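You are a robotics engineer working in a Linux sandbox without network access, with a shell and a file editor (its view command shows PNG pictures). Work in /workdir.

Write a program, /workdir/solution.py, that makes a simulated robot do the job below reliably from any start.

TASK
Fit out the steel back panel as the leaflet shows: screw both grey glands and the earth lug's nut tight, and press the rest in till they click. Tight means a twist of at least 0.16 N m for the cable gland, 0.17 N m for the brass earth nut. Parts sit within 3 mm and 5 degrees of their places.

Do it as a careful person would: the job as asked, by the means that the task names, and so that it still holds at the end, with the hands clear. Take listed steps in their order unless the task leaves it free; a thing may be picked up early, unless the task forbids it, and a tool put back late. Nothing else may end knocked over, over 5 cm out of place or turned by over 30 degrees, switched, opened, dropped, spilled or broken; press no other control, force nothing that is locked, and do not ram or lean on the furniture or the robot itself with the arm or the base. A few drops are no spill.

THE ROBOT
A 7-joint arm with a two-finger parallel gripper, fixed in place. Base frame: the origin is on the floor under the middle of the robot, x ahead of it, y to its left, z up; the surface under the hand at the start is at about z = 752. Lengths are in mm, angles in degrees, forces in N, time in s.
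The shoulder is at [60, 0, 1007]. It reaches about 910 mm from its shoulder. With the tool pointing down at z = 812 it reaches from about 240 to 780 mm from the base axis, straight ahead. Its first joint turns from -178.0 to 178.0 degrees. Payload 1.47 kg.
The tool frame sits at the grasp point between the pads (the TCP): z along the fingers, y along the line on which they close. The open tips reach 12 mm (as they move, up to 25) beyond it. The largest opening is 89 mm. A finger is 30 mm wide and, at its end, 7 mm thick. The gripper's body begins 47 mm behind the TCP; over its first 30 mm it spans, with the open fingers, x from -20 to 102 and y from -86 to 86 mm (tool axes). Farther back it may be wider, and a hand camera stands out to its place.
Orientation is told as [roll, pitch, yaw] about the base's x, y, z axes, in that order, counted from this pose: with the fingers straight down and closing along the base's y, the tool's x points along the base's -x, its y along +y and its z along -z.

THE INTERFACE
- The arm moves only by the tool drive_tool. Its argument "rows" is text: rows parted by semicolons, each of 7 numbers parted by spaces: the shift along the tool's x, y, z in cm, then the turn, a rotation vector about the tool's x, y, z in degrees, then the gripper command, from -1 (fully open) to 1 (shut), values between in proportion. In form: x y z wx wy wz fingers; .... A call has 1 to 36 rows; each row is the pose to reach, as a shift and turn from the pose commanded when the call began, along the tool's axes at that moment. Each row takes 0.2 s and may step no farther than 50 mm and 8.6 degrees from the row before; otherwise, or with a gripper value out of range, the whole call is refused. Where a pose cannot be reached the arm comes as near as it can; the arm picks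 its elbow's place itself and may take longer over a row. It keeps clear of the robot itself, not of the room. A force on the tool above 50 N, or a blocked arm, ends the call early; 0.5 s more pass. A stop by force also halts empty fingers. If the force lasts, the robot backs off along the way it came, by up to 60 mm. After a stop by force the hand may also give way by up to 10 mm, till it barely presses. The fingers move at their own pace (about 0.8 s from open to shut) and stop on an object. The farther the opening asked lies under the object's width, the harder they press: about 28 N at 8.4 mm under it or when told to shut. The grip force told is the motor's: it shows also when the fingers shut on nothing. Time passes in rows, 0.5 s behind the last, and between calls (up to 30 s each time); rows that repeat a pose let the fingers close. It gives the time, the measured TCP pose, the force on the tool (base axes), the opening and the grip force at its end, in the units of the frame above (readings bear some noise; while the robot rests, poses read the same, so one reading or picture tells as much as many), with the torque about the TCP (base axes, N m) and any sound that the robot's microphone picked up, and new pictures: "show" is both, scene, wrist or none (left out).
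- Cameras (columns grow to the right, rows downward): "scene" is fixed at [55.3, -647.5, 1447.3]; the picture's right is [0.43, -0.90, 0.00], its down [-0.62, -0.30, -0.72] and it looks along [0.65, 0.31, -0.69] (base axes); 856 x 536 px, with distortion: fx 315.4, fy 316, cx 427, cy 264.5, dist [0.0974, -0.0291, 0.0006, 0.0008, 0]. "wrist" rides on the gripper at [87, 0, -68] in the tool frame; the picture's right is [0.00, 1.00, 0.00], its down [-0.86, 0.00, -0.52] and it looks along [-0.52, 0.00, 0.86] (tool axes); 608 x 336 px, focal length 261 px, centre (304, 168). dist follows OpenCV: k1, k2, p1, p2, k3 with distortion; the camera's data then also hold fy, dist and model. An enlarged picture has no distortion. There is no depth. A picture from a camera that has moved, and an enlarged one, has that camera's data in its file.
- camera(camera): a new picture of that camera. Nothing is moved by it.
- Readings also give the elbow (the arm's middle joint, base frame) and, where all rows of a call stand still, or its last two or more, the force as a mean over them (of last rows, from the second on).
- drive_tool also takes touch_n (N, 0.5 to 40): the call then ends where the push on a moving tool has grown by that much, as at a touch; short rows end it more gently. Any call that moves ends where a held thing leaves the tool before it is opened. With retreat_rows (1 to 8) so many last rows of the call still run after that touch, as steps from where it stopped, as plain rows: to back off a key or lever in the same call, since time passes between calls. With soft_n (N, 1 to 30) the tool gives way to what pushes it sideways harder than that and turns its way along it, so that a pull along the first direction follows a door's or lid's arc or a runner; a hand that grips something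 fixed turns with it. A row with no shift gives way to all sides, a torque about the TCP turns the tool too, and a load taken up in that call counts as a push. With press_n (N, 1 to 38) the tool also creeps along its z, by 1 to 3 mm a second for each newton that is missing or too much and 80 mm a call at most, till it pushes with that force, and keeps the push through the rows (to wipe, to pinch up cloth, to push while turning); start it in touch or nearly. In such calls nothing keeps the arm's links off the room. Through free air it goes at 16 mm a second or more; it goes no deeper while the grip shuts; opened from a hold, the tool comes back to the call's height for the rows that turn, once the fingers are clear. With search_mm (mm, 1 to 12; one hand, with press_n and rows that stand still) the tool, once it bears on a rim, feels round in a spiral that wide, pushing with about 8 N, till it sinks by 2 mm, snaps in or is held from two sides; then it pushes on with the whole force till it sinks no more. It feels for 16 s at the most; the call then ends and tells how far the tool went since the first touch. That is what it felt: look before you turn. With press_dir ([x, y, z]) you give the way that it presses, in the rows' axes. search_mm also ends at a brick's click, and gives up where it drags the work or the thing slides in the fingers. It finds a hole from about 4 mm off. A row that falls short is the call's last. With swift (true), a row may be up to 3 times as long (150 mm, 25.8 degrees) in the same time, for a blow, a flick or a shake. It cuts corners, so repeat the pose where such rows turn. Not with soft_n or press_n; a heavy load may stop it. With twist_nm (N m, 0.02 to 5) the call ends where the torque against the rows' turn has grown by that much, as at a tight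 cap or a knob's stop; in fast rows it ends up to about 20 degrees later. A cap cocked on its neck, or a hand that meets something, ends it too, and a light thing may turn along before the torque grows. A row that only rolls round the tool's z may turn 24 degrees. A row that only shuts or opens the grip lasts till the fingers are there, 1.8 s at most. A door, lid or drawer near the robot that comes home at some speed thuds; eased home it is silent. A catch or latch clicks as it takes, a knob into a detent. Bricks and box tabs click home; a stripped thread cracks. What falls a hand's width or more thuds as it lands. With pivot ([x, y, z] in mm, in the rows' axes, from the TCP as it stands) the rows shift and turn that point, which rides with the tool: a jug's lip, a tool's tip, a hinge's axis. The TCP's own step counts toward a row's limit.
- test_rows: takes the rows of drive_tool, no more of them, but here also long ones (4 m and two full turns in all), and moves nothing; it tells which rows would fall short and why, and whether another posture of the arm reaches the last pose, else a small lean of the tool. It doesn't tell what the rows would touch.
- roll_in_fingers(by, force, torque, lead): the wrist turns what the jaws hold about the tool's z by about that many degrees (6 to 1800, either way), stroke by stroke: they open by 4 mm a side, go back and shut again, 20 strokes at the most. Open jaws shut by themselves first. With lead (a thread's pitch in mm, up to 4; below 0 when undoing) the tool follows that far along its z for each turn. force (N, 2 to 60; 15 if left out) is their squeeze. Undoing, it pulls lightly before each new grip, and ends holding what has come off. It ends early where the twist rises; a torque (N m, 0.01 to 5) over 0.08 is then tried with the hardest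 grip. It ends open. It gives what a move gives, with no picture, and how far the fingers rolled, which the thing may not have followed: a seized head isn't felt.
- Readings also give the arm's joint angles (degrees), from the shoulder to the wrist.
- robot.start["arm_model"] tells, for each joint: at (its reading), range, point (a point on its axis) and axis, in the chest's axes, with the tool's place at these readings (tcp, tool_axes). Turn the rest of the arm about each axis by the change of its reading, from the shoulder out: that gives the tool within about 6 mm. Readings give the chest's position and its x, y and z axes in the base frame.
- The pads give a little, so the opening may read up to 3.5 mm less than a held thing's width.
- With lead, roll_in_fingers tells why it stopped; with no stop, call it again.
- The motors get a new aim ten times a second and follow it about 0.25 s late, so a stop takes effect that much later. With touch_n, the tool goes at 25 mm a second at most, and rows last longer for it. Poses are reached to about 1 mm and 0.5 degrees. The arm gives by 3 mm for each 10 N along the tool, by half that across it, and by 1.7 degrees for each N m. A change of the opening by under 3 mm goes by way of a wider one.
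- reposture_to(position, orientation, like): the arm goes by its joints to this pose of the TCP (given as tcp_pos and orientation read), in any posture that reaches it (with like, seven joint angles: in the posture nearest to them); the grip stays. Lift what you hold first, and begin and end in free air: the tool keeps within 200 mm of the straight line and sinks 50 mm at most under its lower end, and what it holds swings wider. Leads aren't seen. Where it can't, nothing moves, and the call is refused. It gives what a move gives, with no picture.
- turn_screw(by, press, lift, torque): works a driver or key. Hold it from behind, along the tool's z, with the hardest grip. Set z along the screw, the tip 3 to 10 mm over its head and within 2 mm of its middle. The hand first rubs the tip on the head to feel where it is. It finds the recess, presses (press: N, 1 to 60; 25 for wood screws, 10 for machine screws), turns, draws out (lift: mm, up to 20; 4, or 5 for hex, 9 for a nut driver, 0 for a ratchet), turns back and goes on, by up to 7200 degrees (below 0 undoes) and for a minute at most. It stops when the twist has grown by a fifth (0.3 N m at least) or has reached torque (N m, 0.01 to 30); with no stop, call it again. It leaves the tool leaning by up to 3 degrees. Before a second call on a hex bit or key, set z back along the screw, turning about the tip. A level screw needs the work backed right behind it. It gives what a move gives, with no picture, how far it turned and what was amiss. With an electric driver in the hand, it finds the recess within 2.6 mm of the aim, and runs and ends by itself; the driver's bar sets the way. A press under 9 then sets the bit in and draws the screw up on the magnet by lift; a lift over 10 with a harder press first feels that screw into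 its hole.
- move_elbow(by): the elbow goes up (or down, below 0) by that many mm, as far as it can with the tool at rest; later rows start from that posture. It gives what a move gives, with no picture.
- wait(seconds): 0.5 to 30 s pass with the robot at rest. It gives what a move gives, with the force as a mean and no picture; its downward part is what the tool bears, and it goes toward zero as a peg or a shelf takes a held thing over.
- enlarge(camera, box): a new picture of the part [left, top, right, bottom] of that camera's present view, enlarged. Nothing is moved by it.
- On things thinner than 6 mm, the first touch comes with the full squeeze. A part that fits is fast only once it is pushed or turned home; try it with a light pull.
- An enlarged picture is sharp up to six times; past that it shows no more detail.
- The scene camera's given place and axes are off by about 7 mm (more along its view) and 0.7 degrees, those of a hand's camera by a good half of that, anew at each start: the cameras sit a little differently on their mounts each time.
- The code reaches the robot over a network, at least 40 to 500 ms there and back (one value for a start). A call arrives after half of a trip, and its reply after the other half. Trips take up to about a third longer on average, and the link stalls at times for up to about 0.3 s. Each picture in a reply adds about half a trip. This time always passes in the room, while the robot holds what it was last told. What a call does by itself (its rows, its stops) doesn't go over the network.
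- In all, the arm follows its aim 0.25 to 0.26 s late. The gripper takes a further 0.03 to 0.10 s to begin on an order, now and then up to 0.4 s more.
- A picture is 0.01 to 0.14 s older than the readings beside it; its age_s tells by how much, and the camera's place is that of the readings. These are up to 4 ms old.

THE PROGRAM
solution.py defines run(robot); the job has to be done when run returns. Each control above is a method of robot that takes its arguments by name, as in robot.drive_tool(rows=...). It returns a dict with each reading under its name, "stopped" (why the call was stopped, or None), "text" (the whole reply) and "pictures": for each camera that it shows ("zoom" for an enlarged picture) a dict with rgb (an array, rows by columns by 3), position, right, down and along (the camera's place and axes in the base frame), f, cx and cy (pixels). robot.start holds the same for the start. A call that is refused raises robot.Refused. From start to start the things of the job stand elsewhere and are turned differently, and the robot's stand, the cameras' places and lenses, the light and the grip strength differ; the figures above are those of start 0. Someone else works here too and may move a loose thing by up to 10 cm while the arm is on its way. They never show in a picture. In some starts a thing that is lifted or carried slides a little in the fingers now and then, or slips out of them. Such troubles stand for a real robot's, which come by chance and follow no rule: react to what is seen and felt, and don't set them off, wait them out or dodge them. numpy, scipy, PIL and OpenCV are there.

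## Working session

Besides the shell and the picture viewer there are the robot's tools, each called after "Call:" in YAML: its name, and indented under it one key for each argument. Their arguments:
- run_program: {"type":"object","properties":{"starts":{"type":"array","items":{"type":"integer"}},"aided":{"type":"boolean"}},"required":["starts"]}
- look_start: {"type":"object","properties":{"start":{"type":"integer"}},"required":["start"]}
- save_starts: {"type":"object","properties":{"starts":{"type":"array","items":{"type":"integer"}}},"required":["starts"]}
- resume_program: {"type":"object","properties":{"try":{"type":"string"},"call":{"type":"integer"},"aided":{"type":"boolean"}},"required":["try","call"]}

Start 0 reads:
clock: 0.0
tcp_pos: [380.8, 362.0, 1049.1]
orientation: [0.0, 0.0, 0.0]
ft_force: [-0.7, 0.3, 0.1]
moment: [0.02, -0.03, 0.01]
opening: 88.6
grip_force: 0.0
joint angles: [45.5, 0.8, 3.0, 102.5, 0.0, 76.7, -131.5]
elbow: [100.1, 42.8, 1299.1]
chest position: [0.0, -0.1, 1007.0]
chest axes: [[1.0, -0.0002, 0.0], [0.0002, 1.0, 0.0], [0.0, 0.0, 1.0]]
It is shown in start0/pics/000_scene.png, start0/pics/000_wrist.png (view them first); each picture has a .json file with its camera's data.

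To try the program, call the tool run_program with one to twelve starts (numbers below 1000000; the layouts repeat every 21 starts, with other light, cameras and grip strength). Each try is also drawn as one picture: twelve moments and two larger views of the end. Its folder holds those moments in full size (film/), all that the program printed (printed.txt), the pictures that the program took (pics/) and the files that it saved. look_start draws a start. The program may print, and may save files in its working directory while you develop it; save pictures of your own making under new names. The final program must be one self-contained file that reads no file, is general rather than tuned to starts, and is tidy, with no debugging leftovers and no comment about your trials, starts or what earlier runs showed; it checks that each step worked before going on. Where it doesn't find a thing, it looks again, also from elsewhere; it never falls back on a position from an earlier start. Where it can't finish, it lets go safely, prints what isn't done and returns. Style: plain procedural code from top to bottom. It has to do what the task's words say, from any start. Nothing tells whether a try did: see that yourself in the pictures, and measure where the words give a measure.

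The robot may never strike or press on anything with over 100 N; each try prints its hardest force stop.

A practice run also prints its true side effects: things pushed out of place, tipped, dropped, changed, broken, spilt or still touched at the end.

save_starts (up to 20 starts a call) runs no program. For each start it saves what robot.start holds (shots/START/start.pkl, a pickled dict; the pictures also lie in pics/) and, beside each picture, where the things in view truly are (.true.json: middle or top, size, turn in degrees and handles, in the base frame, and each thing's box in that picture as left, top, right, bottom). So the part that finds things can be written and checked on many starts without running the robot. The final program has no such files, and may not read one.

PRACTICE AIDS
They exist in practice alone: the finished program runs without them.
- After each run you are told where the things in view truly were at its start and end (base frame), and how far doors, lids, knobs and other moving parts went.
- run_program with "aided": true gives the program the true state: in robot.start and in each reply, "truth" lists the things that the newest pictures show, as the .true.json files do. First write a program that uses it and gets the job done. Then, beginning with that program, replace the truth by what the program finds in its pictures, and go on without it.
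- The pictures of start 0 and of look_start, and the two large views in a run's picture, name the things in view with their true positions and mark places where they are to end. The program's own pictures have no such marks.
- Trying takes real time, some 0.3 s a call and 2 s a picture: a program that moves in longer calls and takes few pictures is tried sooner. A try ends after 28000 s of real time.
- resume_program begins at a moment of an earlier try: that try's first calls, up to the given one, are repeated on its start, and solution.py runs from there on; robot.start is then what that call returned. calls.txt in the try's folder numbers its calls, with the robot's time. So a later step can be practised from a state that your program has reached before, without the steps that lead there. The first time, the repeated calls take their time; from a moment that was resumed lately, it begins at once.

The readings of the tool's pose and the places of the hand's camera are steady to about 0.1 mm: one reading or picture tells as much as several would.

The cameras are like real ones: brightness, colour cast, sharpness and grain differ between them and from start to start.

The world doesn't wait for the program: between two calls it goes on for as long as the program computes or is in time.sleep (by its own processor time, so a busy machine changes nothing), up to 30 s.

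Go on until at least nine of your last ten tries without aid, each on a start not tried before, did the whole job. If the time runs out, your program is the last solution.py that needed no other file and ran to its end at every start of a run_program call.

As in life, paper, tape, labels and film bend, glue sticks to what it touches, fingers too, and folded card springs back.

```bash
cd /workdir; ls -laR . | head -50; cat start0/pics/*.json; nproc; free -g; python3 -c "import cv2, scipy, numpy; print(cv2.__version__, scipy.__version__, numpy.__version__)"
```

```text
.:
total 16
drwxr-xr-x  4 agent agent 4096 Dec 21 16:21 .
drwxr-xr-x 22 root  root  4096 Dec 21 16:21 ..
drwxr-xr-x  2 agent agent 4096 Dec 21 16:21 pics
drwxr-xr-x  3 agent agent 4096 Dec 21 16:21 start0

./pics:
total 8
drwxr-xr-x 2 agent agent 4096 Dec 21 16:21 .
drwxr-xr-x 4 agent agent 4096 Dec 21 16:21 ..

./start0:
total 12
drwxr-xr-x 3 agent agent 4096 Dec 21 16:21 .
drwxr-xr-x 4 agent agent 4096 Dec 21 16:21 ..
drwxr-xr-x 2 agent agent 4096 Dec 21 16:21 pics

./start0/pics:
total 920
drwxr-xr-x 2 agent agent   4096 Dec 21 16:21 .
drwxr-xr-x 3 agent agent   4096 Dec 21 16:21 ..
-rw-r--r-- 1 agent agent    274 Jan  1  1970 000_scene.json
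-rw-r--r-- 1 agent agent 637801 Jan  1  1970 000_scene.png
-rw-r--r-- 1 agent agent    194 Jan  1  1970 000_wrist.json
-rw-r--r-- 1 agent agent 285745 Jan  1  1970 000_wrist.png
{"position": [55.3, -647.5, 1447.3], "right": [0.4305, -0.9026, 0.0], "down": [-0.6223, -0.2968, -0.7243], "along": [0.6538, 0.3118, -0.6895], "f": 315.4, "cx": 427.0, "cy": 264.5, "fy": 316.0, "dist": [0.0974, -0.0291, 0.0006, 0.0008, 0], "model": "radial", "age_s": 0.015}{"position": [293.9, 362.6, 1116.7], "right": [0.0002, 1.0, -0.0012], "down": [0.8563, 0.0004, 0.5166], "along": [0.5166, -0.0012, -0.8563], "f": 261.1, "cx": 304.0, "cy": 168.0, "age_s": 0.047}2
               total        used        free      shared  buff/cache   available
Mem:               3           0           3           0           0           3
Swap:              0           0           0
4.12.0 1.16.1 2.3.5
```

View /workdir/start0/pics/000_scene.png

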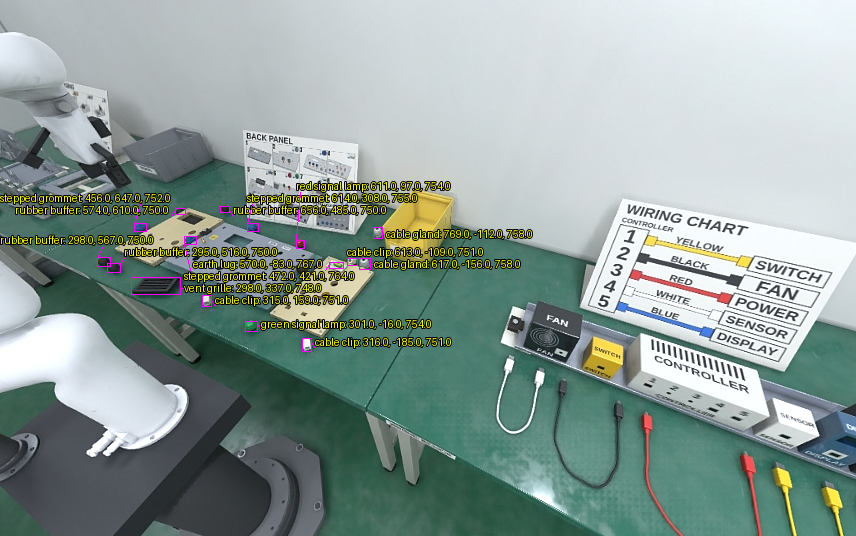

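View /workdir/start0/pics/000_wrist.png

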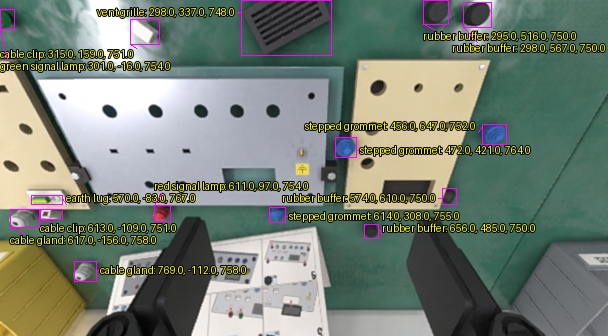

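Call:
save_starts:
  starts: [0,1,2,3,4,5,6,7,8,9,10,11,12,13,14,15,16,17,18,19]

```text
shots/0: start.pkl, pics/000_scene.true.json, pics/000_wrist.true.json
shots/1: start.pkl, pics/000_scene.true.json, pics/000_wrist.true.json
shots/2: start.pkl, pics/000_scene.true.json, pics/000_wrist.true.json
shots/3: start.pkl, pics/000_scene.true.json, pics/000_wrist.true.json
shots/4: start.pkl, pics/000_scene.true.json, pics/000_wrist.true.json
shots/5: start.pkl, pics/000_scene.true.json, pics/000_wrist.true.json
shots/6: start.pkl, pics/000_scene.true.json, pics/000_wrist.true.json
shots/7: start.pkl, pics/000_scene.true.json, pics/000_wrist.true.json
shots/8: start.pkl, pics/000_scene.true.json, pics/000_wrist.true.json
shots/9: start.pkl, pics/000_scene.true.json, pics/000_wrist.true.json
shots/10: start.pkl, pics/000_scene.true.json, pics/000_wrist.true.json
shots/11: start.pkl, pics/000_scene.true.json, pics/000_wrist.true.json
shots/12: start.pkl, pics/000_scene.true.json, pics/000_wrist.true.json
shots/13: start.pkl, pics/000_scene.true.json, pics/000_wrist.true.json
shots/14: start.pkl, pics/000_scene.true.json, pics/000_wrist.true.json
shots/15: start.pkl, pics/000_scene.true.json, pics/000_wrist.true.json
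shots/16: start.pkl, pics/000_scene.true.json, pics/000_wrist.true.json
shots/17: start.pkl, pics/000_scene.true.json, pics/000_wrist.true.json
shots/18: start.pkl, pics/000_scene.true.json, pics/000_wrist.true.json
shots/19: start.pkl, pics/000_scene.true.json, pics/000_wrist.true.json
```

Call:
look_start:
  start: 1

```text
clock: 0.0
tcp_pos: [532.4, -39.9, 1036.6]
orientation: [0.0, 0.0, 0.1]
ft_force: [-0.5, 0.5, -0.6]
moment: [0.02, 0.04, -0.02]
opening: 88.7
grip_force: 0.1
joint angles: [-109.7, -49.5, 73.6, 102.9, 47.0, 93.7, 139.8]
elbow: [180.1, 180.3, 1209.9]
chest position: [0.2, 0.1, 1006.8]
chest axes: [[1.0, 0.0004, 0.0], [-0.0004, 1.0, 0.0], [0.0, 0.0, 1.0]]
pictures: runs/002_start1/pics/000_scene.png, runs/002_start1/pics/000_wrist.png
```

View /workdir/runs/002_start1/pics/000_scene.png

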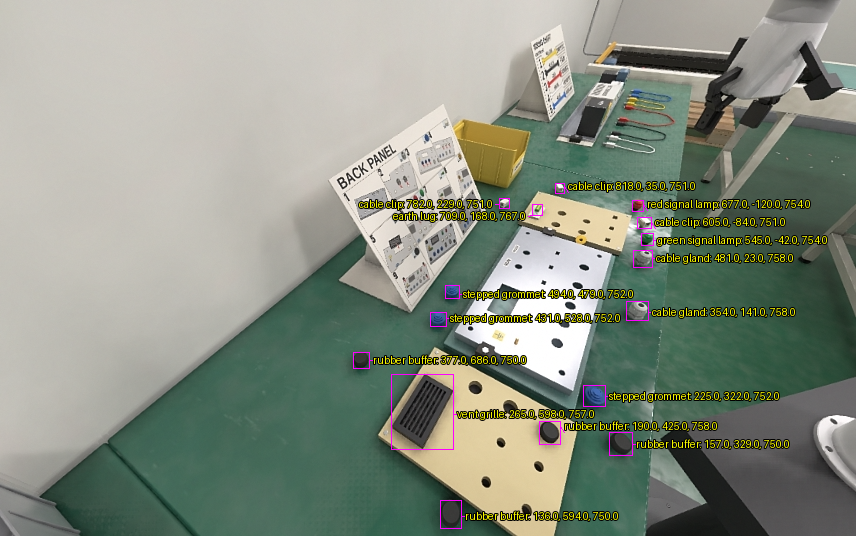

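View /workdir/runs/002_start1/pics/000_wrist.png

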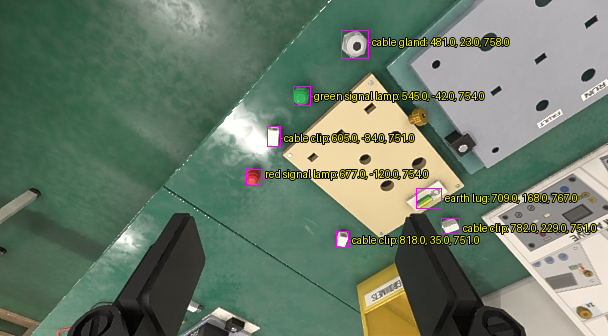

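```bash
cd /workdir; ls -R shots/0 runs; cat shots/0/pics/000_scene.true.json; echo; python3 -c "
import pickle
s=pickle.load(open('shots/0/start.pkl','rb'))
for k,v in s.items():
    if k=='pictures':
        for c,p in v.items(): print(c,{a:(b if a!='rgb' else b.shape) for a,b in p.items()})
    else: print(k,v)
"
```

```text
runs:
002_start1

runs/002_start1:
pics

runs/002_start1/pics:
000_scene.json
000_scene.png
000_wrist.json
000_wrist.png

shots/0:
pics
start.pkl

shots/0/pics:
000_scene.json
000_scene.png
000_scene.true.json
000_wrist.json
000_wrist.png
000_wrist.true.json
{"time_s": 0.0, "things": [{"name": "earth lug", "centre": [570.0, -83.0, 767.0], "size": [44.0, 15.0, 9.0], "yaw": -90.0, "tilt": 0, "foot_top_z": [763.0, 772.0], "box": [329, 262, 343, 268]}, {"name": "rubber buffer", "centre": [574.0, 610.0, 750.0], "size": [26.0, 26.0, 21.0], "yaw": -172.0, "tilt": 43, "foot_top_z": [732.0, 769.0], "box": [175, 208, 185, 214]}, {"name": "rubber buffer", "centre": [295.0, 516.0, 750.0], "size": [26.0, 26.0, 21.0], "yaw": -77.0, "tilt": 0, "foot_top_z": [740.0, 761.0], "box": [107, 263, 120, 272]}, {"name": "rubber buffer", "centre": [656.0, 485.0, 750.0], "size": [26.0, 26.0, 21.0], "yaw": 167.0, "tilt": 0, "foot_top_z": [740.0, 761.0], "box": [220, 206, 229, 212]}, {"name": "rubber buffer", "centre": [298.0, 567.0, 750.0], "size": [26.0, 26.0, 21.0], "yaw": 2.0, "tilt": 0, "foot_top_z": [740.0, 761.0], "box": [97, 257, 110, 266]}, {"name": "stepped grommet", "centre": [614.0, 308.0, 755.0], "size": [30.0, 30.0, 25.0], "yaw": -106.0, "tilt": 48, "foot_top_z": [731.0, 778.0], "box": [247, 223, 258, 231]}, {"name": "stepped grommet", "centre": [456.0, 647.0, 752.0], "size": [30.0, 30.0, 25.0], "yaw": 127.0, "tilt": 0, "foot_top_z": [740.0, 765.0], "box": [134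, 223, 146, 231]}, {"name": "stepped grommet", "centre": [472.0, 421.0, 764.0], "size": [30.0, 30.0, 25.0], "yaw": -169.0, "tilt": 4, "foot_top_z": [750.0, 777.0], "box": [184, 236, 196, 244]}, {"name": "cable clip", "centre": [315.0, 159.0, 751.0], "size": [24.0, 16.0, 22.0], "yaw": 51.0, "tilt": 0, "foot_top_z": [740.0, 762.0], "box": [202, 295, 211, 306]}, {"name": "cable clip", "centre": [316.0, -185.0, 751.0], "size": [24.0, 16.0, 22.0], "yaw": 45.0, "tilt": 0, "foot_top_z": [740.0, 762.0], "box": [302, 338, 311, 351]}, {"name": "cable clip", "centre": [613.0, -109.0, 751.0], "size": [24.0, 16.0, 22.0], "yaw": -1.0, "tilt": 43, "foot_top_z": [735.0, 767.0], "box": [347, 258, 357, 265]}, {"name": "vent grille", "centre": [298.0, 337.0, 748.0], "size": [94.0, 54.0, 17.0], "yaw": -64.0, "tilt": 0, "foot_top_z": [740.0, 757.0], "box": [131, 277, 180, 294]}, {"name": "green signal lamp", "centre": [301.0, -16.0, 754.0], "size": [23.0, 23.0, 29.0], "yaw": -25.0, "tilt": 0, "foot_top_z": [740.0, 769.0], "box": [245, 321, 257, 331]}, {"name": "red signal lamp", "centre": [611.0, 97.0, 754.0], "size": [23.0, 23.0, 29.0], "yaw": -141.0, "tilt": 0, "foot_top_z": [740.0, 769.0], "box": [296, 240, 304, 248]}, {"name": "cable gland", "centre": [617.0, -156.0, 758.0], "size": [31.0, 27.0, 36.0], "yaw": -99.0, "tilt": 0, "foot_top_z": [740.0, 776.0], "box": [359, 258, 370, 269]}, {"name": "cable gland", "centre": [769.0, -112.0, 758.0], "size": [31.0, 27.0, 36.0], "yaw": -24.0, "tilt": 0, "foot_top_z": [740.0, 776.0], "box": [373, 227, 382, 238]}]}
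stopped None
text clock: 0.0
tcp_pos: [380.8, 362.0, 1049.1]
orientation: [0.0, 0.0, 0.0]
ft_force: [-0.7, 0.3, 0.1]
moment: [0.02, -0.03, 0.01]
opening: 88.6
grip_force: 0.0
joint angles: [45.5, 0.8, 3.0, 102.5, 0.0, 76.7, -131.5]
elbow: [100.1, 42.8, 1299.1]
chest position: [0.0, -0.1, 1007.0]
chest axes: [[1.0, -0.0002, 0.0], [0.0002, 1.0, 0.0], [0.0, 0.0, 1.0]]
clock 0.0
tcp_pos [380.8, 362.0, 1049.1]
orientation [0.0, 0.0, 0.0]
ft_force [-0.7, 0.3, 0.1]
moment [0.02, -0.03, 0.01]
opening 88.6
grip_force 0.0
joint angles [45.5, 0.8, 3.0, 102.5, 0.0, 76.7, -131.5]
elbow [100.1, 42.8, 1299.1]
chest position [0.0, -0.1, 1007.0]
chest axes [[1.0, -0.0002, 0.0], [0.0002, 1.0, 0.0], [0.0, 0.0, 1.0]]
scene {'position': array([  55.3, -647.5, 1447.3]), 'right': array([ 0.4305, -0.9026,  0.    ]), 'down': array([-0.6223, -0.2968, -0.7243]), 'along': array([ 0.6538,  0.3118, -0.6895]), 'f': 315.4, 'cx': 427.0, 'cy': 264.5, 'fy': 316.0, 'dist': array([ 0.0974, -0.0291,  0.0006,  0.0008,  0.    ]), 'model': 'radial', 'age_s': 0.015, 'rgb': (536, 856, 3)}
wrist {'position': array([ 293.9,  362.6, 1116.7]), 'right': array([ 2.0e-04,  1.0e+00, -1.2e-03]), 'down': array([8.563e-01, 4.000e-04, 5.166e-01]), 'along': array([ 0.5166, -0.0012, -0.8563]), 'f': 261.1, 'cx': 304.0, 'cy': 168.0, 'age_s': 0.047, 'rgb': (336, 608, 3)}
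arm_model {'at': [45.52, 0.8, 2.98, 102.5, -0.05, 76.7, -131.48], 'range': [[-175.0, 175.0], [-116.0, 118.0], [-175.0, 175.0], [-3.0, 181.0], [-175.0, 175.0], [-95.0, 178.0], [-175.0, 175.0]], 'point': [[60.0, 0.0, 0.0], [60.0, 0.0, 0.0], [62.9, 2.9, 293.0], [97.6, 42.2, 292.2], [330.3, 305.2, 288.9], [330.3, 305.2, 288.9], [380.7, 362.1, 191.9]], 'axis': [[0.0, 0.0, 1.0], [-0.7134, 0.7007, 0.0], [0.0098, 0.0099, 0.9999], [-0.7489, 0.6627, 0.0007], [0.6448, 0.729, -0.23], [-0.7491, 0.6625, -0.0001], [0.0001, 0.0, -1.0]], 'slides': [False, False, False, False, False, False, False], 'tcp': [380.7, 362.1, 42.1], 'tool_axes': [[-1.0, 0.0001, -0.0001], [0.0001, 1.0, 0.0], [0.0001, 0.0, -1.0]]}
```

```bash
cd /workdir; mkdir -p viz; cat > mont.py <<'E'
import pickle,cv2,numpy as np,json
for cam,(nx,ny) in (('scene',(2,3)),('wrist',(3,4))):
    ims=[]
    for i in range(20):
        s=pickle.load(open(f'shots/{i}/start.pkl','rb'))
        im=s['pictures'][cam]['rgb'][...,::-1].copy()
        cv2.putText(im,str(i),(5,25),0,0.8,(0,0,255),2)
        if cam=='scene': im=cv2.resize(im,(856,536))
        ims.append(im)
        if cam=='scene':
            p=s['pictures']['scene'];w=s['pictures']['wrist']
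            print(i,s['tcp_pos'],s['orientation'],s['joint angles'],s['chest position'],p['position'],p['f'],p['rgb'].shape,w['f'],w['rgb'].shape, w.get('dist'))
    n=nx*ny
    for k in range(0,20,n):
        sub=ims[k:k+n]
        while len(sub)<n: sub.append(np.zeros_like(ims[0]))
        cv2.imwrite(f'viz/m_{cam}_{k}.png',np.vstack([np.hstack(sub[r*nx:(r+1)*nx]) for r in range(ny)]))
E
python3 mont.py
```

```text
0 [380.8, 362.0, 1049.1] [0.0, 0.0, 0.0] [45.5, 0.8, 3.0, 102.5, 0.0, 76.7, -131.5] [0.0, -0.1, 1007.0] [  55.3 -647.5 1447.3] 315.4 (536, 856, 3) 261.1 (336, 608, 3) None
1 [532.4, -39.9, 1036.6] [0.0, 0.0, 0.1] [-109.7, -49.5, 73.6, 102.9, 47.0, 93.7, 139.8] [0.2, 0.1, 1006.8] [  55.6  648.6 1287.2] 319.7 (536, 856, 3) 261.1 (336, 608, 3) None
2 [374.3, -343.0, 1073.4] [0.0, 0.0, 0.0] [-47.1, -2.7, -0.4, 102.6, 0.0, 80.2, 132.5] [0.2, -0.1, 1007.1] [ 224.4  495.1 1288.1] 389.0 (536, 856, 3) 261.1 (336, 608, 3) None
3 [432.7, -218.6, 999.2] [0.0, 0.0, 0.0] [-43.0, -8.5, 11.9, 120.6, 1.9, 67.7, 148.1] [-0.1, 0.0, 1007.2] [ 221.3  494.4 1287.1] 391.5 (536, 856, 3) 261.1 (336, 608, 3) None
4 [382.6, -40.9, 1078.0] [0.0, 0.0, 0.0] [-93.0, -62.8, 46.0, 122.1, 41.8, 106.2, 126.4] [0.0, -0.0, 1006.8] [  52.  -644.8 1447. ] 413.9 (536, 856, 3) 261.1 (336, 608, 3) None
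5 [438.5, 22.3, 1094.2] [0.0, 0.0, 0.0] [80.6, -41.3, -52.2, 113.0, -31.5, 94.5, -146.2] [-0.1, -0.1, 1007.1] [  55.3 -498.9 1446.8] 284.4 (536, 856, 3) 261.1 (336, 608, 3) None
6 [454.5, -87.2, 1017.7] [0.0, 0.0, 0.0] [-40.5, -15.8, 25.0, 123.3, 7.0, 71.2, 161.5] [0.0, 0.1, 1006.9] [ 220.  -643.  1288.8] 431.0 (536, 856, 3) 261.1 (336, 608, 3) None
7 [450.8, 73.6, 1086.4] [0.0, 0.0, 0.0] [87.0, -35.8, -55.3, 111.7, -28.8, 90.6, -142.8] [-0.0, -0.0, 1007.0] [  51.  496. 1468.] 363.8 (536, 856, 3) 261.1 (336, 608, 3) None
8 [391.4, -13.7, 1095.4] [0.0, 0.0, 0.0] [-87.2, -58.6, 45.9, 118.4, 39.6, 105.9, 133.8] [0.0, -0.1, 1007.0] [ 400.8 -646.3 1445.7] 284.4 (536, 856, 3) 261.1 (336, 608, 3) None
9 [380.7, 134.9, 1086.1] [0.0, 0.0, 0.0] [73.0, -33.6, -36.3, 120.8, -19.1, 87.5, -137.6] [-0.2, 0.2, 1007.0] [ 225.9 -496.6 1288.3] 357.0 (536, 856, 3) 261.1 (336, 608, 3) None
10 [314.1, 388.8, 1039.8] [0.0, 0.0, 0.0] [56.3, -2.9, 0.5, 108.2, 0.0, 74.7, -123.2] [0.1, -0.2, 1007.0] [  50.8 -493.3 1292.9] 415.2 (536, 856, 3) 261.1 (336, 608, 3) None
11 [-19.5, -533.2, 1073.6] [0.0, 0.0, 0.0] [-97.1, 12.4, -1.6, 84.1, 0.3, 83.5, 81.3] [0.2, -0.0, 1006.8] [ 218.6 -645.8 1446.1] 295.3 (536, 856, 3) 261.1 (336, 608, 3) None
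12 [47.0, -449.4, 1012.5] [0.0, 0.0, 0.0] [-90.9, -5.3, -0.7, 115.3, -0.1, 70.0, 88.4] [-0.1, 0.0, 1007.1] [ 220.9 -647.1 1445.3] 344.0 (536, 856, 3) 261.1 (336, 608, 3) None
13 [378.1, -350.7, 1086.1] [0.0, 0.0, 0.0] [-47.9, -0.9, 0.1, 98.4, 0.0, 82.5, 132.1] [0.0, -0.2, 1007.3] [ 397.8  645.1 1446.7] 352.2 (536, 856, 3) 261.1 (336, 608, 3) None
14 [372.7, 274.1, 1100.8] [0.0, 0.0, 0.0] [44.3, -11.8, -2.7, 107.5, -0.6, 84.3, -138.2] [-0.1, -0.1, 1007.1] [  51.5  644.3 1292. ] 307.6 (536, 856, 3) 261.1 (336, 608, 3) None
15 [385.3, -321.8, 1055.7] [0.0, 0.0, 0.0] [-25.5, -4.6, -18.4, 107.2, -1.5, 77.1, 136.5] [-0.0, 0.1, 1007.0] [  55.7 -647.4 1287.7] 408.7 (536, 856, 3) 261.1 (336, 608, 3) None
16 [326.6, 382.9, 1010.8] [0.0, 0.0, 0.0] [54.6, -2.0, 0.5, 112.0, 0.0, 70.0, -124.9] [-0.2, 0.0, 1006.9] [ 395.6 -645.4 1447.9] 303.1 (536, 856, 3) 261.1 (336, 608, 3) None
17 [384.6, 73.7, 1072.7] [0.0, 0.0, 0.0] [79.6, -46.4, -43.8, 124.1, -30.1, 92.7, -135.4] [-0.2, 0.1, 1006.8] [ 218.2 -644.7 1447. ] 366.3 (536, 856, 3) 261.1 (336, 608, 3) None
18 [432.0, -196.9, 1086.3] [0.0, 0.0, 0.0] [-38.6, -11.3, 9.5, 109.3, 1.9, 81.9, 150.5] [-0.0, -0.1, 1007.0] [  56.8  499.7 1293.1] 284.4 (536, 856, 3) 261.1 (336, 608, 3) None
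19 [382.8, 175.4, 1013.0] [0.0, 0.0, 0.0] [67.0, -25.9, -32.5, 130.1, -14.2, 72.7, -138.5] [0.2, -0.1, 1007.2] [  53.3 -643.9 1448.6] 356.0 (536, 856, 3) 261.1 (336, 608, 3) None
```

View /workdir/viz/m_wrist_0.png

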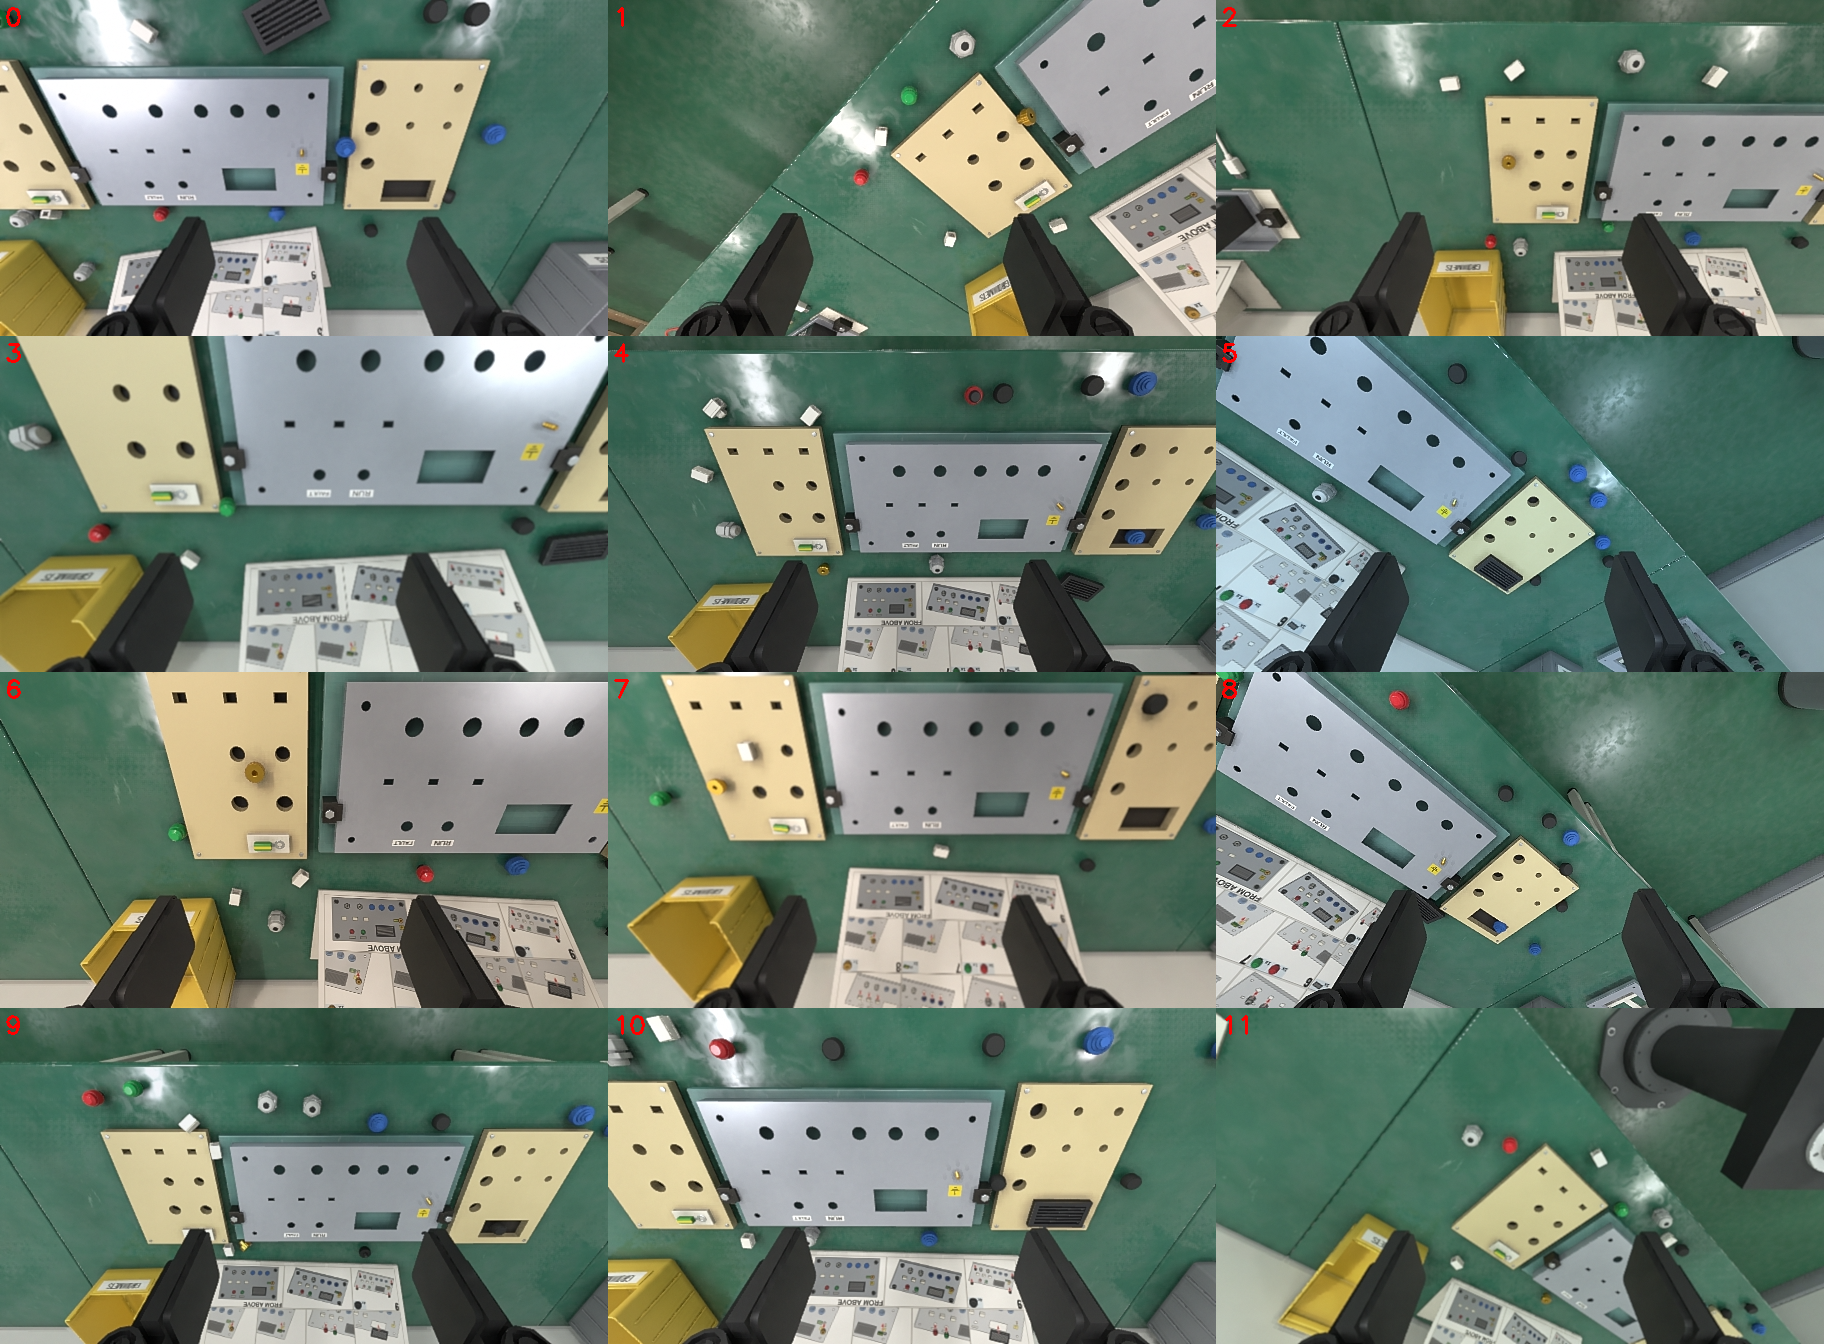

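View /workdir/viz/m_scene_0.png

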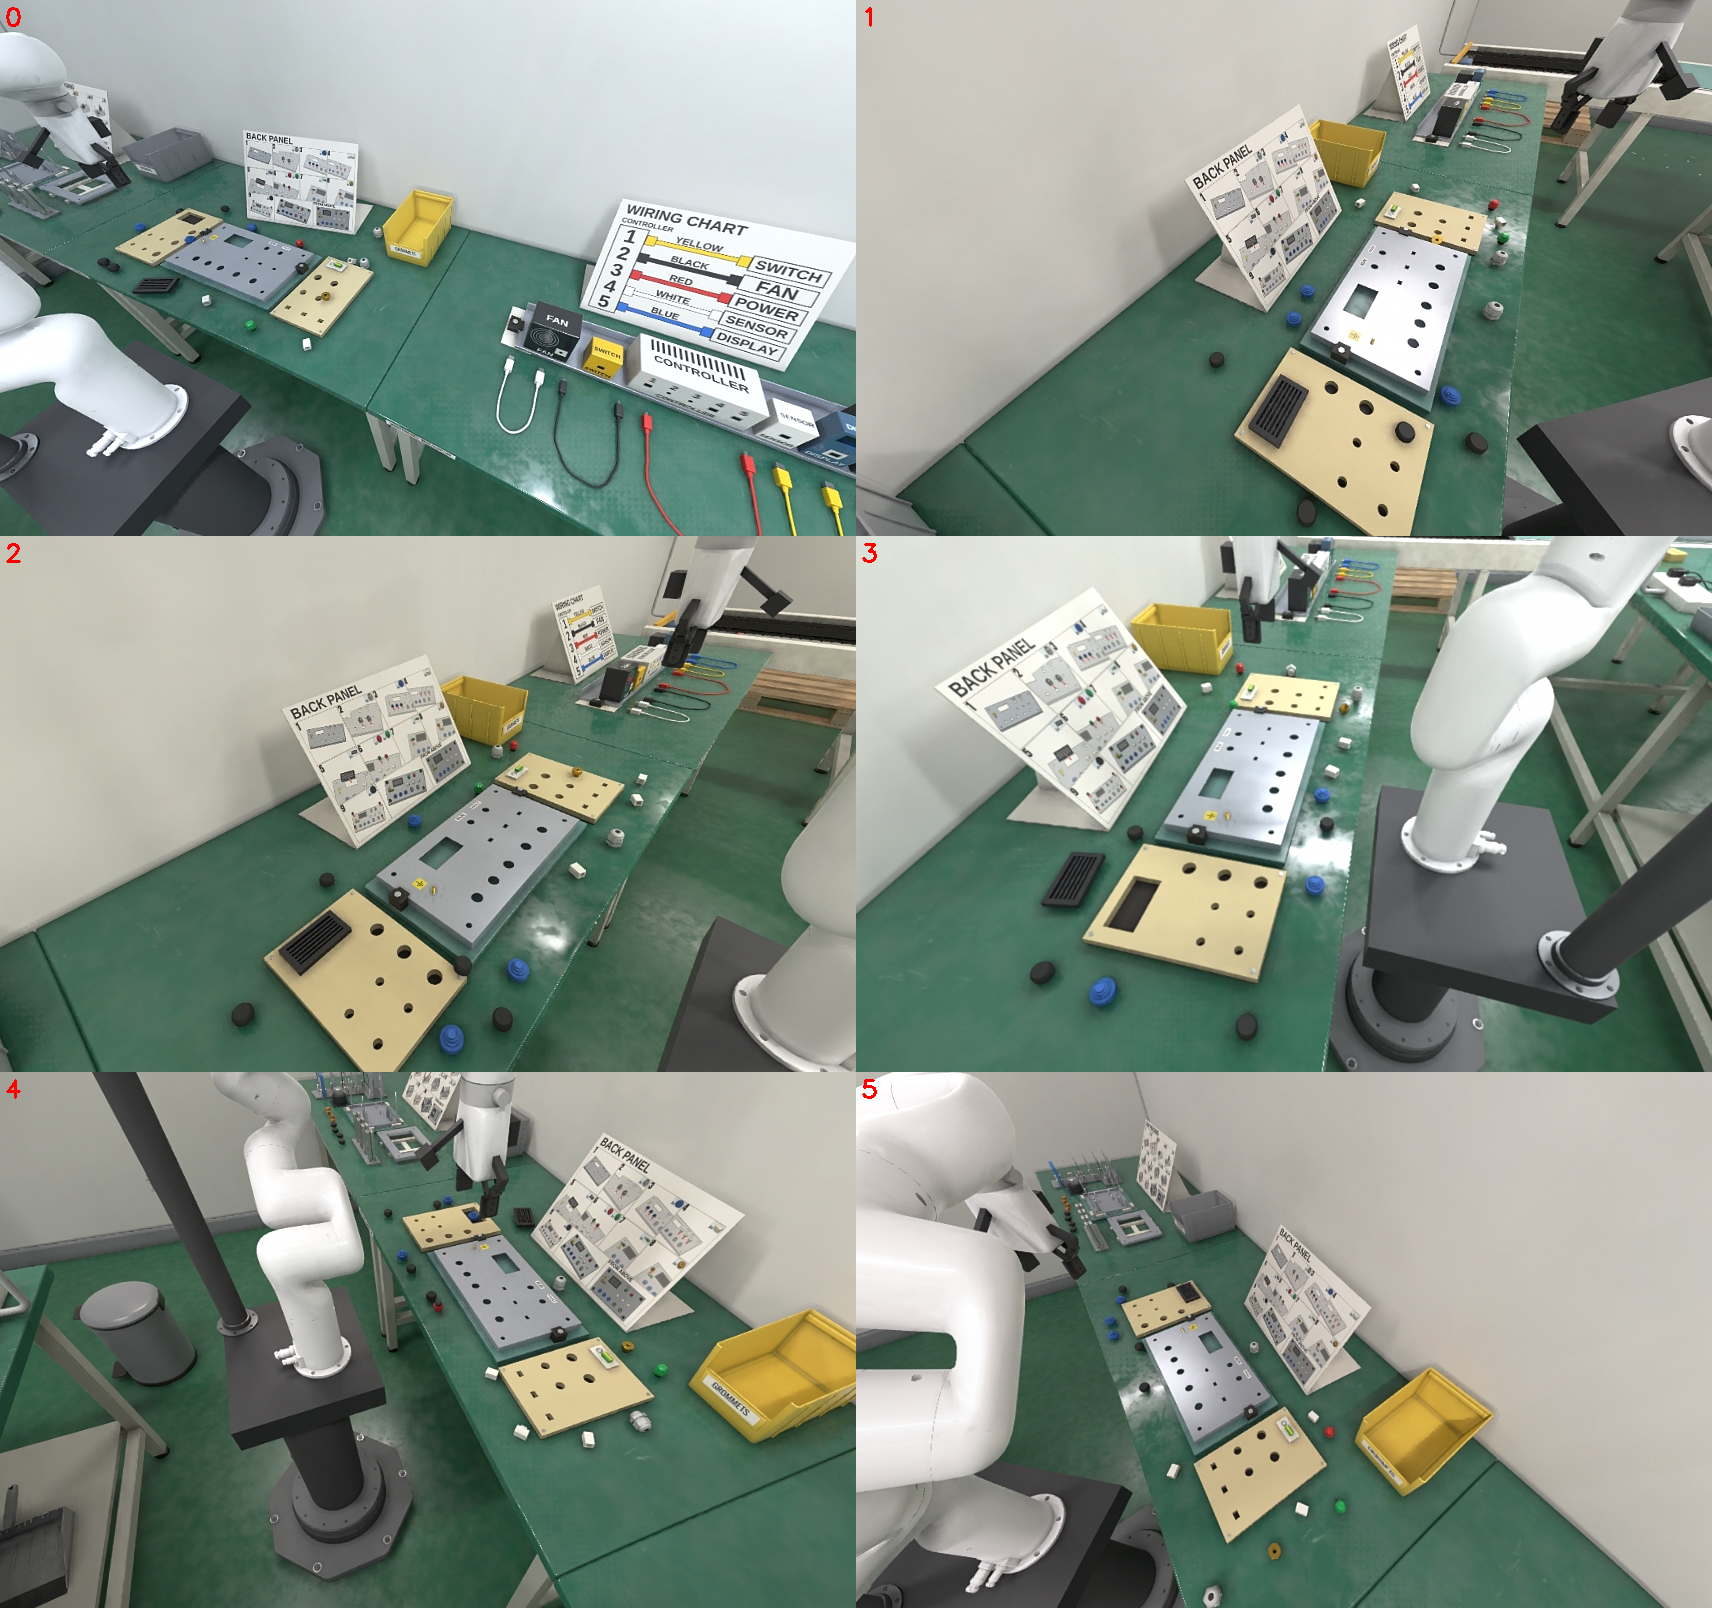

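```bash
cd /workdir; python3 -c "
import json
for i in range(20):
    T={}
    for c in ('scene','wrist'):
        for t in json.load(open(f'shots/{i}/pics/000_{c}.true.json'))['things']:
            T[(t['name'],tuple(t['centre']))]=t
    print('---',i,len(T))
    print('; '.join(f\"{k[0].replace('signal ','').replace('stepped ','').replace('rubber ','').replace('cable ','').replace('vent ','')} {[int(x) for x in t['centre']]} y{int(t['yaw'])} t{t['tilt']}\" for k,t in sorted(T.items())))
    S={t['name']:t['size'] for t in T.values()}
print(S, set(k for t in T.values() for k in t))
"
```

```text
--- 0 16
clip [315, 159, 751] y51 t0; clip [316, -185, 751] y45 t0; clip [613, -109, 751] y-1 t43; gland [617, -156, 758] y-99 t0; gland [769, -112, 758] y-24 t0; earth lug [570, -83, 767] y-90 t0; green lamp [301, -16, 754] y-25 t0; red lamp [611, 97, 754] y-141 t0; buffer [295, 516, 750] y-77 t0; buffer [298, 567, 750] y2 t0; buffer [574, 610, 750] y-172 t43; buffer [656, 485, 750] y167 t0; grommet [456, 647, 752] y127 t0; grommet [472, 421, 764] y-169 t4; grommet [614, 308, 755] y-106 t48; grille [298, 337, 748] y-64 t0
--- 1 16
clip [605, -84, 751] y173 t0; clip [782, 229, 751] y120 t0; clip [818, 35, 751] y169 t0; gland [354, 141, 758] y-135 t0; gland [481, 23, 758] y21 t0; earth lug [709, 168, 767] y-45 t0; green lamp [545, -42, 754] y-144 t0; red lamp [677, -120, 754] y-177 t0; buffer [136, 594, 750] y133 t0; buffer [157, 329, 750] y75 t0; buffer [190, 425, 758] y16 t0; buffer [377, 686, 750] y-172 t0; grommet [225, 322, 752] y71 t0; grommet [431, 528, 752] y25 t0; grommet [494, 479, 752] y108 t0; grille [265, 598, 757] y-45 t0
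--- 2 16
clip [360, -356, 751] y127 t0; clip [367, -66, 751] y157 t0; clip [379, -450, 751] y96 t0; gland [347, -193, 758] y65 t0; gland [717, -345, 758] y119 t0; earth lug [620, -283, 767] y-90 t0; green lamp [656, -170, 754] y-42 t0; red lamp [703, -408, 754] y-126 t0; buffer [334, 244, 750] y73 t0; buffer [413, 223, 757] y124 t12; buffer [600, 458, 750] y37 t0; buffer [704, 246, 750] y80 t0; grommet [352, 172, 752] y97 t0; grommet [370, 305, 752] y141 t0; grommet [696, 16, 752] y-110 t0; grille [610, 335, 757] y-90 t0
--- 3 16
clip [252, -236, 751] y170 t0; clip [266, -133, 751] y157 t0; clip [643, -397, 751] y-139 t0; gland [248, -447, 758] y54 t0; gland [445, -544, 753] y18 t93; earth lug [519, -390, 767] y-89 t0; green lamp [540, -320, 759] y-79 t11; red lamp [588, -517, 754] y-78 t0; buffer [253, 13, 750] y119 t0; buffer [297, 353, 750] y-133 t0; buffer [574, 350, 750] y-7 t0; buffer [578, 109, 750] y85 t0; grommet [252, 142, 752] y70 t0; grommet [274, -62, 752] y-74 t0; grommet [486, 354, 752] y-145 t0; grille [621, 214, 748] y99 t0
--- 4 16
clip [374, -326, 748] y128 t90; clip [381, -188, 751] y135 t0; clip [474, -385, 751] y61 t0; gland [588, -385, 753] y-9 t93; gland [672, 7, 758] y16 t0; earth lug [620, -233, 767] y-90 t0; green lamp [708, -303, 754] y-66 t0; red lamp [355, 44, 754] y-122 t180; buffer [343, 207, 750] y-72 t0; buffer [353, 86, 750] y169 t0; buffer [369, 497, 750] y110 t0; buffer [530, 488, 750] y-94 t0; grommet [341, 277, 752] y124 t0; grommet [574, 503, 752] y180 t0; grommet [607, 382, 755] y123 t0; grille [751, 322, 748] y67 t0
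--- 5 16
clip [187, -522, 751] y-98 t0; clip [205, -231, 751] y-3 t0; clip [391, -522, 751] y-124 t0; gland [33, -389, 758] y26 t0; gland [576, -316, 758] y-134 t0; earth lug [344, -462, 767] y-135 t0; green lamp [209, -600, 754] y35 t0; red lamp [359, -566, 754] y-54 t0; buffer [388, -59, 750] y26 t0; buffer [518, 27, 750] y136 t41; buffer [748, 218, 750] y-63 t0; buffer [804, 63, 750] y58 t0; grommet [543, 129, 752] y52 t0; grommet [597, 172, 752] y-112 t0; grommet [697, 196, 752] y158 t0; grille [774, -18, 757] y-135 t0
--- 6 16
clip [297, -249, 751] y157 t0; clip [639, -90, 751] y-37 t0; clip [680, -199, 751] y-14 t0; gland [330, -18, 758] y-73 t0; gland [733, -133, 758] y0 t0; earth lug [570, -133, 767] y-90 t0; green lamp [554, -264, 754] y52 t0; red lamp [629, 107, 754] y160 t0; buffer [297, 377, 750] y63 t0; buffer [385, 567, 750] y70 t0; buffer [503, 560, 751] y166 t42; buffer [610, 404, 751] y98 t46; grommet [287, 172, 752] y-157 t0; grommet [329, 102, 752] y29 t0; grommet [617, 250, 752] y-93 t0; grille [738, 523, 748] y173 t0
--- 7 16
clip [297, -44, 751] y15 t0; clip [444, -164, 760] y1 t0; clip [626, 131, 751] y76 t0; gland [310, -92, 758] y20 t0; gland [327, 40, 758] y-123 t0; earth lug [571, -136, 767] y-98 t0; green lamp [521, -335, 754] y134 t0; red lamp [332, 151, 754] y91 t0; buffer [296, 562, 750] y-169 t0; buffer [379, 599, 750] y-49 t0; buffer [383, 407, 758] y52 t0; buffer [661, 416, 750] y94 t0; grommet [298, 199, 752] y-72 t0; grommet [309, 261, 752] y70 t0; grommet [574, 615, 752] y-29 t0; grille [301, 481, 748] y-3 t0
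--- 8 16
clip [57, -506, 751] y43 t0; clip [139, -358, 751] y130 t0; clip [274, -245, 751] y-11 t0; gland [275, -517, 766] y143 t0; gland [438, -648, 758] y-73 t0; earth lug [344, -533, 767] y-135 t0; green lamp [294, -392, 759] y-59 t11; red lamp [327, -181, 754] y-180 t0; buffer [465, -39, 750] y23 t0; buffer [517, 36, 750] y176 t0; buffer [626, 74, 751] y-111 t43; buffer [725, 75, 750] y-58 t0; grommet [552, 79, 752] y124 t0; grommet [786, -62, 757] y-171 t18; grommet [875, 20, 752] y-96 t0; grille [723, -230, 751] y-147 t7
--- 9 16
clip [439, -53, 752] y130 t39; clip [484, -21, 751] y0 t16; clip [720, -32, 751] y-175 t0; gland [401, 75, 758] y142 t0; gland [407, 142, 758] y23 t0; earth lug [670, -83, 767] y-90 t0; green lamp [382, -124, 754] y-72 t0; red lamp [395, -189, 754] y26 t0; buffer [435, 350, 750] y-74 t0; buffer [659, 526, 753] y139 t0; buffer [709, 427, 751] y17 t42; buffer [735, 264, 751] y-59 t180; grommet [424, 570, 752] y9 t0; grommet [436, 248, 752] y-94 t0; grommet [449, 642, 752] y-171 t0; grille [798, 445, 748] y-133 t0
--- 10 16
clip [239, 95, 751] y10 t0; clip [404, -112, 751] y-12 t0; clip [581, 85, 751] y172 t0; gland [262, 20, 753] y88 t93; gland [565, 205, 758] y66 t0; earth lug [520, 17, 767] y-90 t0; green lamp [673, 90, 754] y25 t0; red lamp [260, 157, 754] y34 t0; buffer [255, 486, 750] y54 t0; buffer [260, 291, 750] y108 t0; buffer [449, 524, 757] y180 t10; buffer [449, 738, 750] y-169 t0; grommet [250, 613, 752] y27 t0; grommet [255, 775, 752] y-67 t0; grommet [577, 420, 752] y85 t0; grille [509, 636, 757] y-90 t0
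--- 11 16
clip [93, -407, 751] y33 t0; clip [278, -238, 751] y142 t0; clip [349, -673, 751] y26 t0; gland [52, -612, 758] y123 t0; gland [217, -268, 758] y-93 t0; earth lug [312, -572, 767] y-135 t0; green lamp [199, -348, 754] y94 t0; red lamp [69, -553, 754] y-51 t0; buffer [309, -199, 750] y75 t0; buffer [513, 39, 750] y-136 t0; buffer [539, -13, 751] y99 t43; buffer [815, 24, 750] y-9 t0; grommet [607, 103, 752] y98 t0; grommet [720, 47, 752] y-64 t0; grommet [810, -223, 752] y16 t0; grille [882, -106, 748] y40 t0
--- 12 16
clip [28, -578, 751] y109 t0; clip [128, -293, 751] y-115 t0; clip [406, -480, 748] y40 t90; gland [143, -697, 758] y-98 t0; gland [213, -205, 758] y50 t0; earth lug [238, -568, 767] y-135 t0; green lamp [-15, -553, 754] y-145 t180; red lamp [368, -653, 754] y69 t0; buffer [536, 122, 750] y65 t0; buffer [664, -113, 753] y180 t41; buffer [676, -257, 750] y-63 t0; buffer [736, -34, 750] y108 t0; grommet [484, 60, 752] y32 t0; grommet [535, -391, 752] y-174 t0; grommet [625, -294, 752] y180 t0; grille [682, 51, 748] y-157 t0
--- 13 16
clip [295, -449, 751] y-24 t0; clip [642, -105, 751] y163 t0; clip [655, -357, 751] y-85 t0; gland [617, -408, 758] y76 t0; gland [646, -258, 758] y74 t0; earth lug [570, -330, 767] y-89 t0; green lamp [447, -512, 754] y150 t0; red lamp [605, -504, 754] y107 t0; buffer [319, 288, 750] y12 t0; buffer [326, 342, 750] y-49 t0; buffer [327, 179, 750] y-28 t0; buffer [559, 289, 753] y157 t0; grommet [322, -73, 752] y81 t0; grommet [391, 378, 752] y-68 t0; grommet [584, 393, 752] y106 t0; grille [307, 86, 751] y-160 t3
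--- 14 16
brass earth nut [505, 81, 755] y176 t10; clip [240, 217, 751] y-36 t0; clip [264, -78, 751] y-165 t0; clip [375, -118, 751] y65 t0; gland [562, 228, 758] y68 t0; gland [583, 323, 753] y-97 t93; earth lug [520, 17, 767] y-90 t0; green lamp [621, 6, 754] y-10 t0; red lamp [588, 142, 754] y-11 t0; buffer [242, 512, 750] y138 t0; buffer [259, 596, 750] y153 t0; buffer [260, 398, 750] y59 t0; buffer [601, 616, 750] y-138 t0; grommet [395, 559, 761] y-90 t0; grommet [580, 443, 752] y16 t0; grommet [590, 510, 752] y127 t0
--- 15 16
clip [315, -338, 751] y1 t0; clip [358, -371, 751] y180 t19; clip [639, -273, 751] y40 t0; gland [301, -419, 758] y121 t0; gland [538, -626, 753] y-139 t93; earth lug [566, -437, 767] y-96 t0; green lamp [307, -175, 754] y-17 t0; red lamp [426, -629, 751] y-22 t90; buffer [340, 166, 750] y-140 t43; buffer [564, 339, 750] y-141 t0; buffer [632, 17, 750] y-58 t0; buffer [632, 279, 750] y111 t0; grommet [363, 290, 752] y12 t0; grommet [519, 284, 752] y-158 t0; grommet [552, 171, 755] y133 t0; grille [727, 168, 748] y24 t0
--- 16 16
clip [375, 155, 751] y118 t0; clip [496, 12, 751] y90 t0; clip [663, 41, 751] y-22 t0; gland [302, 224, 758] y72 t0; gland [551, -44, 753] y-130 t93; earth lug [639, 238, 767] y-45 t0; green lamp [786, 104, 754] y51 t0; red lamp [694, 308, 754] y152 t0; buffer [-33, 594, 750] y-61 t0; buffer [134, 366, 750] y88 t0; buffer [218, 646, 753] y-116 t41; buffer [247, 564, 757] y118 t9; grommet [7, 485, 752] y179 t0; grommet [173, 783, 752] y16 t0; grommet [413, 527, 752] y-154 t0; grille [299, 749, 748] y147 t0
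--- 17 16
clip [288, -184, 751] y87 t0; clip [643, -56, 751] y-26 t0; clip [704, -143, 751] y85 t0; gland [366, -301, 758] y161 t0; gland [640, -2, 758] y-148 t0; earth lug [570, -133, 767] y-90 t0; green lamp [506, -298, 754] y110 t0; red lamp [312, -121, 754] y-102 t0; buffer [284, 235, 750] y-106 t0; buffer [631, 596, 750] y143 t0; buffer [639, 316, 750] y-178 t0; buffer [656, 404, 750] y-110 t0; grommet [297, 464, 752] y-152 t0; grommet [308, 310, 752] y-152 t0; grommet [311, 550, 752] y178 t0; grille [406, 643, 748] y53 t0
--- 18 16
clip [436, -285, 751] y27 t0; clip [471, -351, 751] y39 t0; clip [686, -261, 751] y-79 t0; gland [640, -302, 758] y94 t0; gland [690, 137, 758] y-47 t0; earth lug [620, -133, 767] y-90 t0; green lamp [530, -300, 754] y94 t0; red lamp [677, -102, 751] y-90 t90; buffer [347, 439, 750] y64 t0; buffer [497, 416, 758] y36 t0; buffer [608, 587, 750] y145 t0; buffer [703, 507, 750] y-131 t0; grommet [346, 218, 752] y-153 t0; grommet [356, 353, 752] y-154 t0; grommet [473, 612, 752] y106 t0; grille [610, 485, 757] y-90 t0
--- 19 16
clip [513, -170, 753] y180 t26; clip [524, -382, 748] y-170 t90; clip [701, -382, 751] y-129 t0; gland [412, -102, 758] y-35 t0; gland [740, -5, 758] y-157 t0; earth lug [670, -233, 767] y-90 t0; green lamp [729, -156, 754] y71 t0; red lamp [408, 50, 754] y-7 t0; buffer [395, 330, 750] y-19 t0; buffer [596, 460, 751] y20 t43; buffer [606, 530, 750] y113 t0; buffer [744, 207, 750] y-154 t0; grommet [392, 257, 752] y-23 t0; grommet [396, 442, 752] y93 t0; grommet [605, 310, 761] y-90 t0; grille [660, 385, 757] y-90 t0
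{'earth lug': [44.0, 15.0, 9.0], 'rubber buffer': [26.0, 26.0, 21.0], 'stepped grommet': [30.0, 30.0, 25.0], 'cable clip': [24.0, 16.0, 22.0], 'vent grille': [94.0, 54.0, 17.0], 'green signal lamp': [23.0, 23.0, 29.0], 'red signal lamp': [23.0, 23.0, 29.0], 'cable gland': [31.0, 27.0, 36.0]} {'box', 'yaw', 'size', 'name', 'centre', 'tilt', 'foot_top_z'}
```

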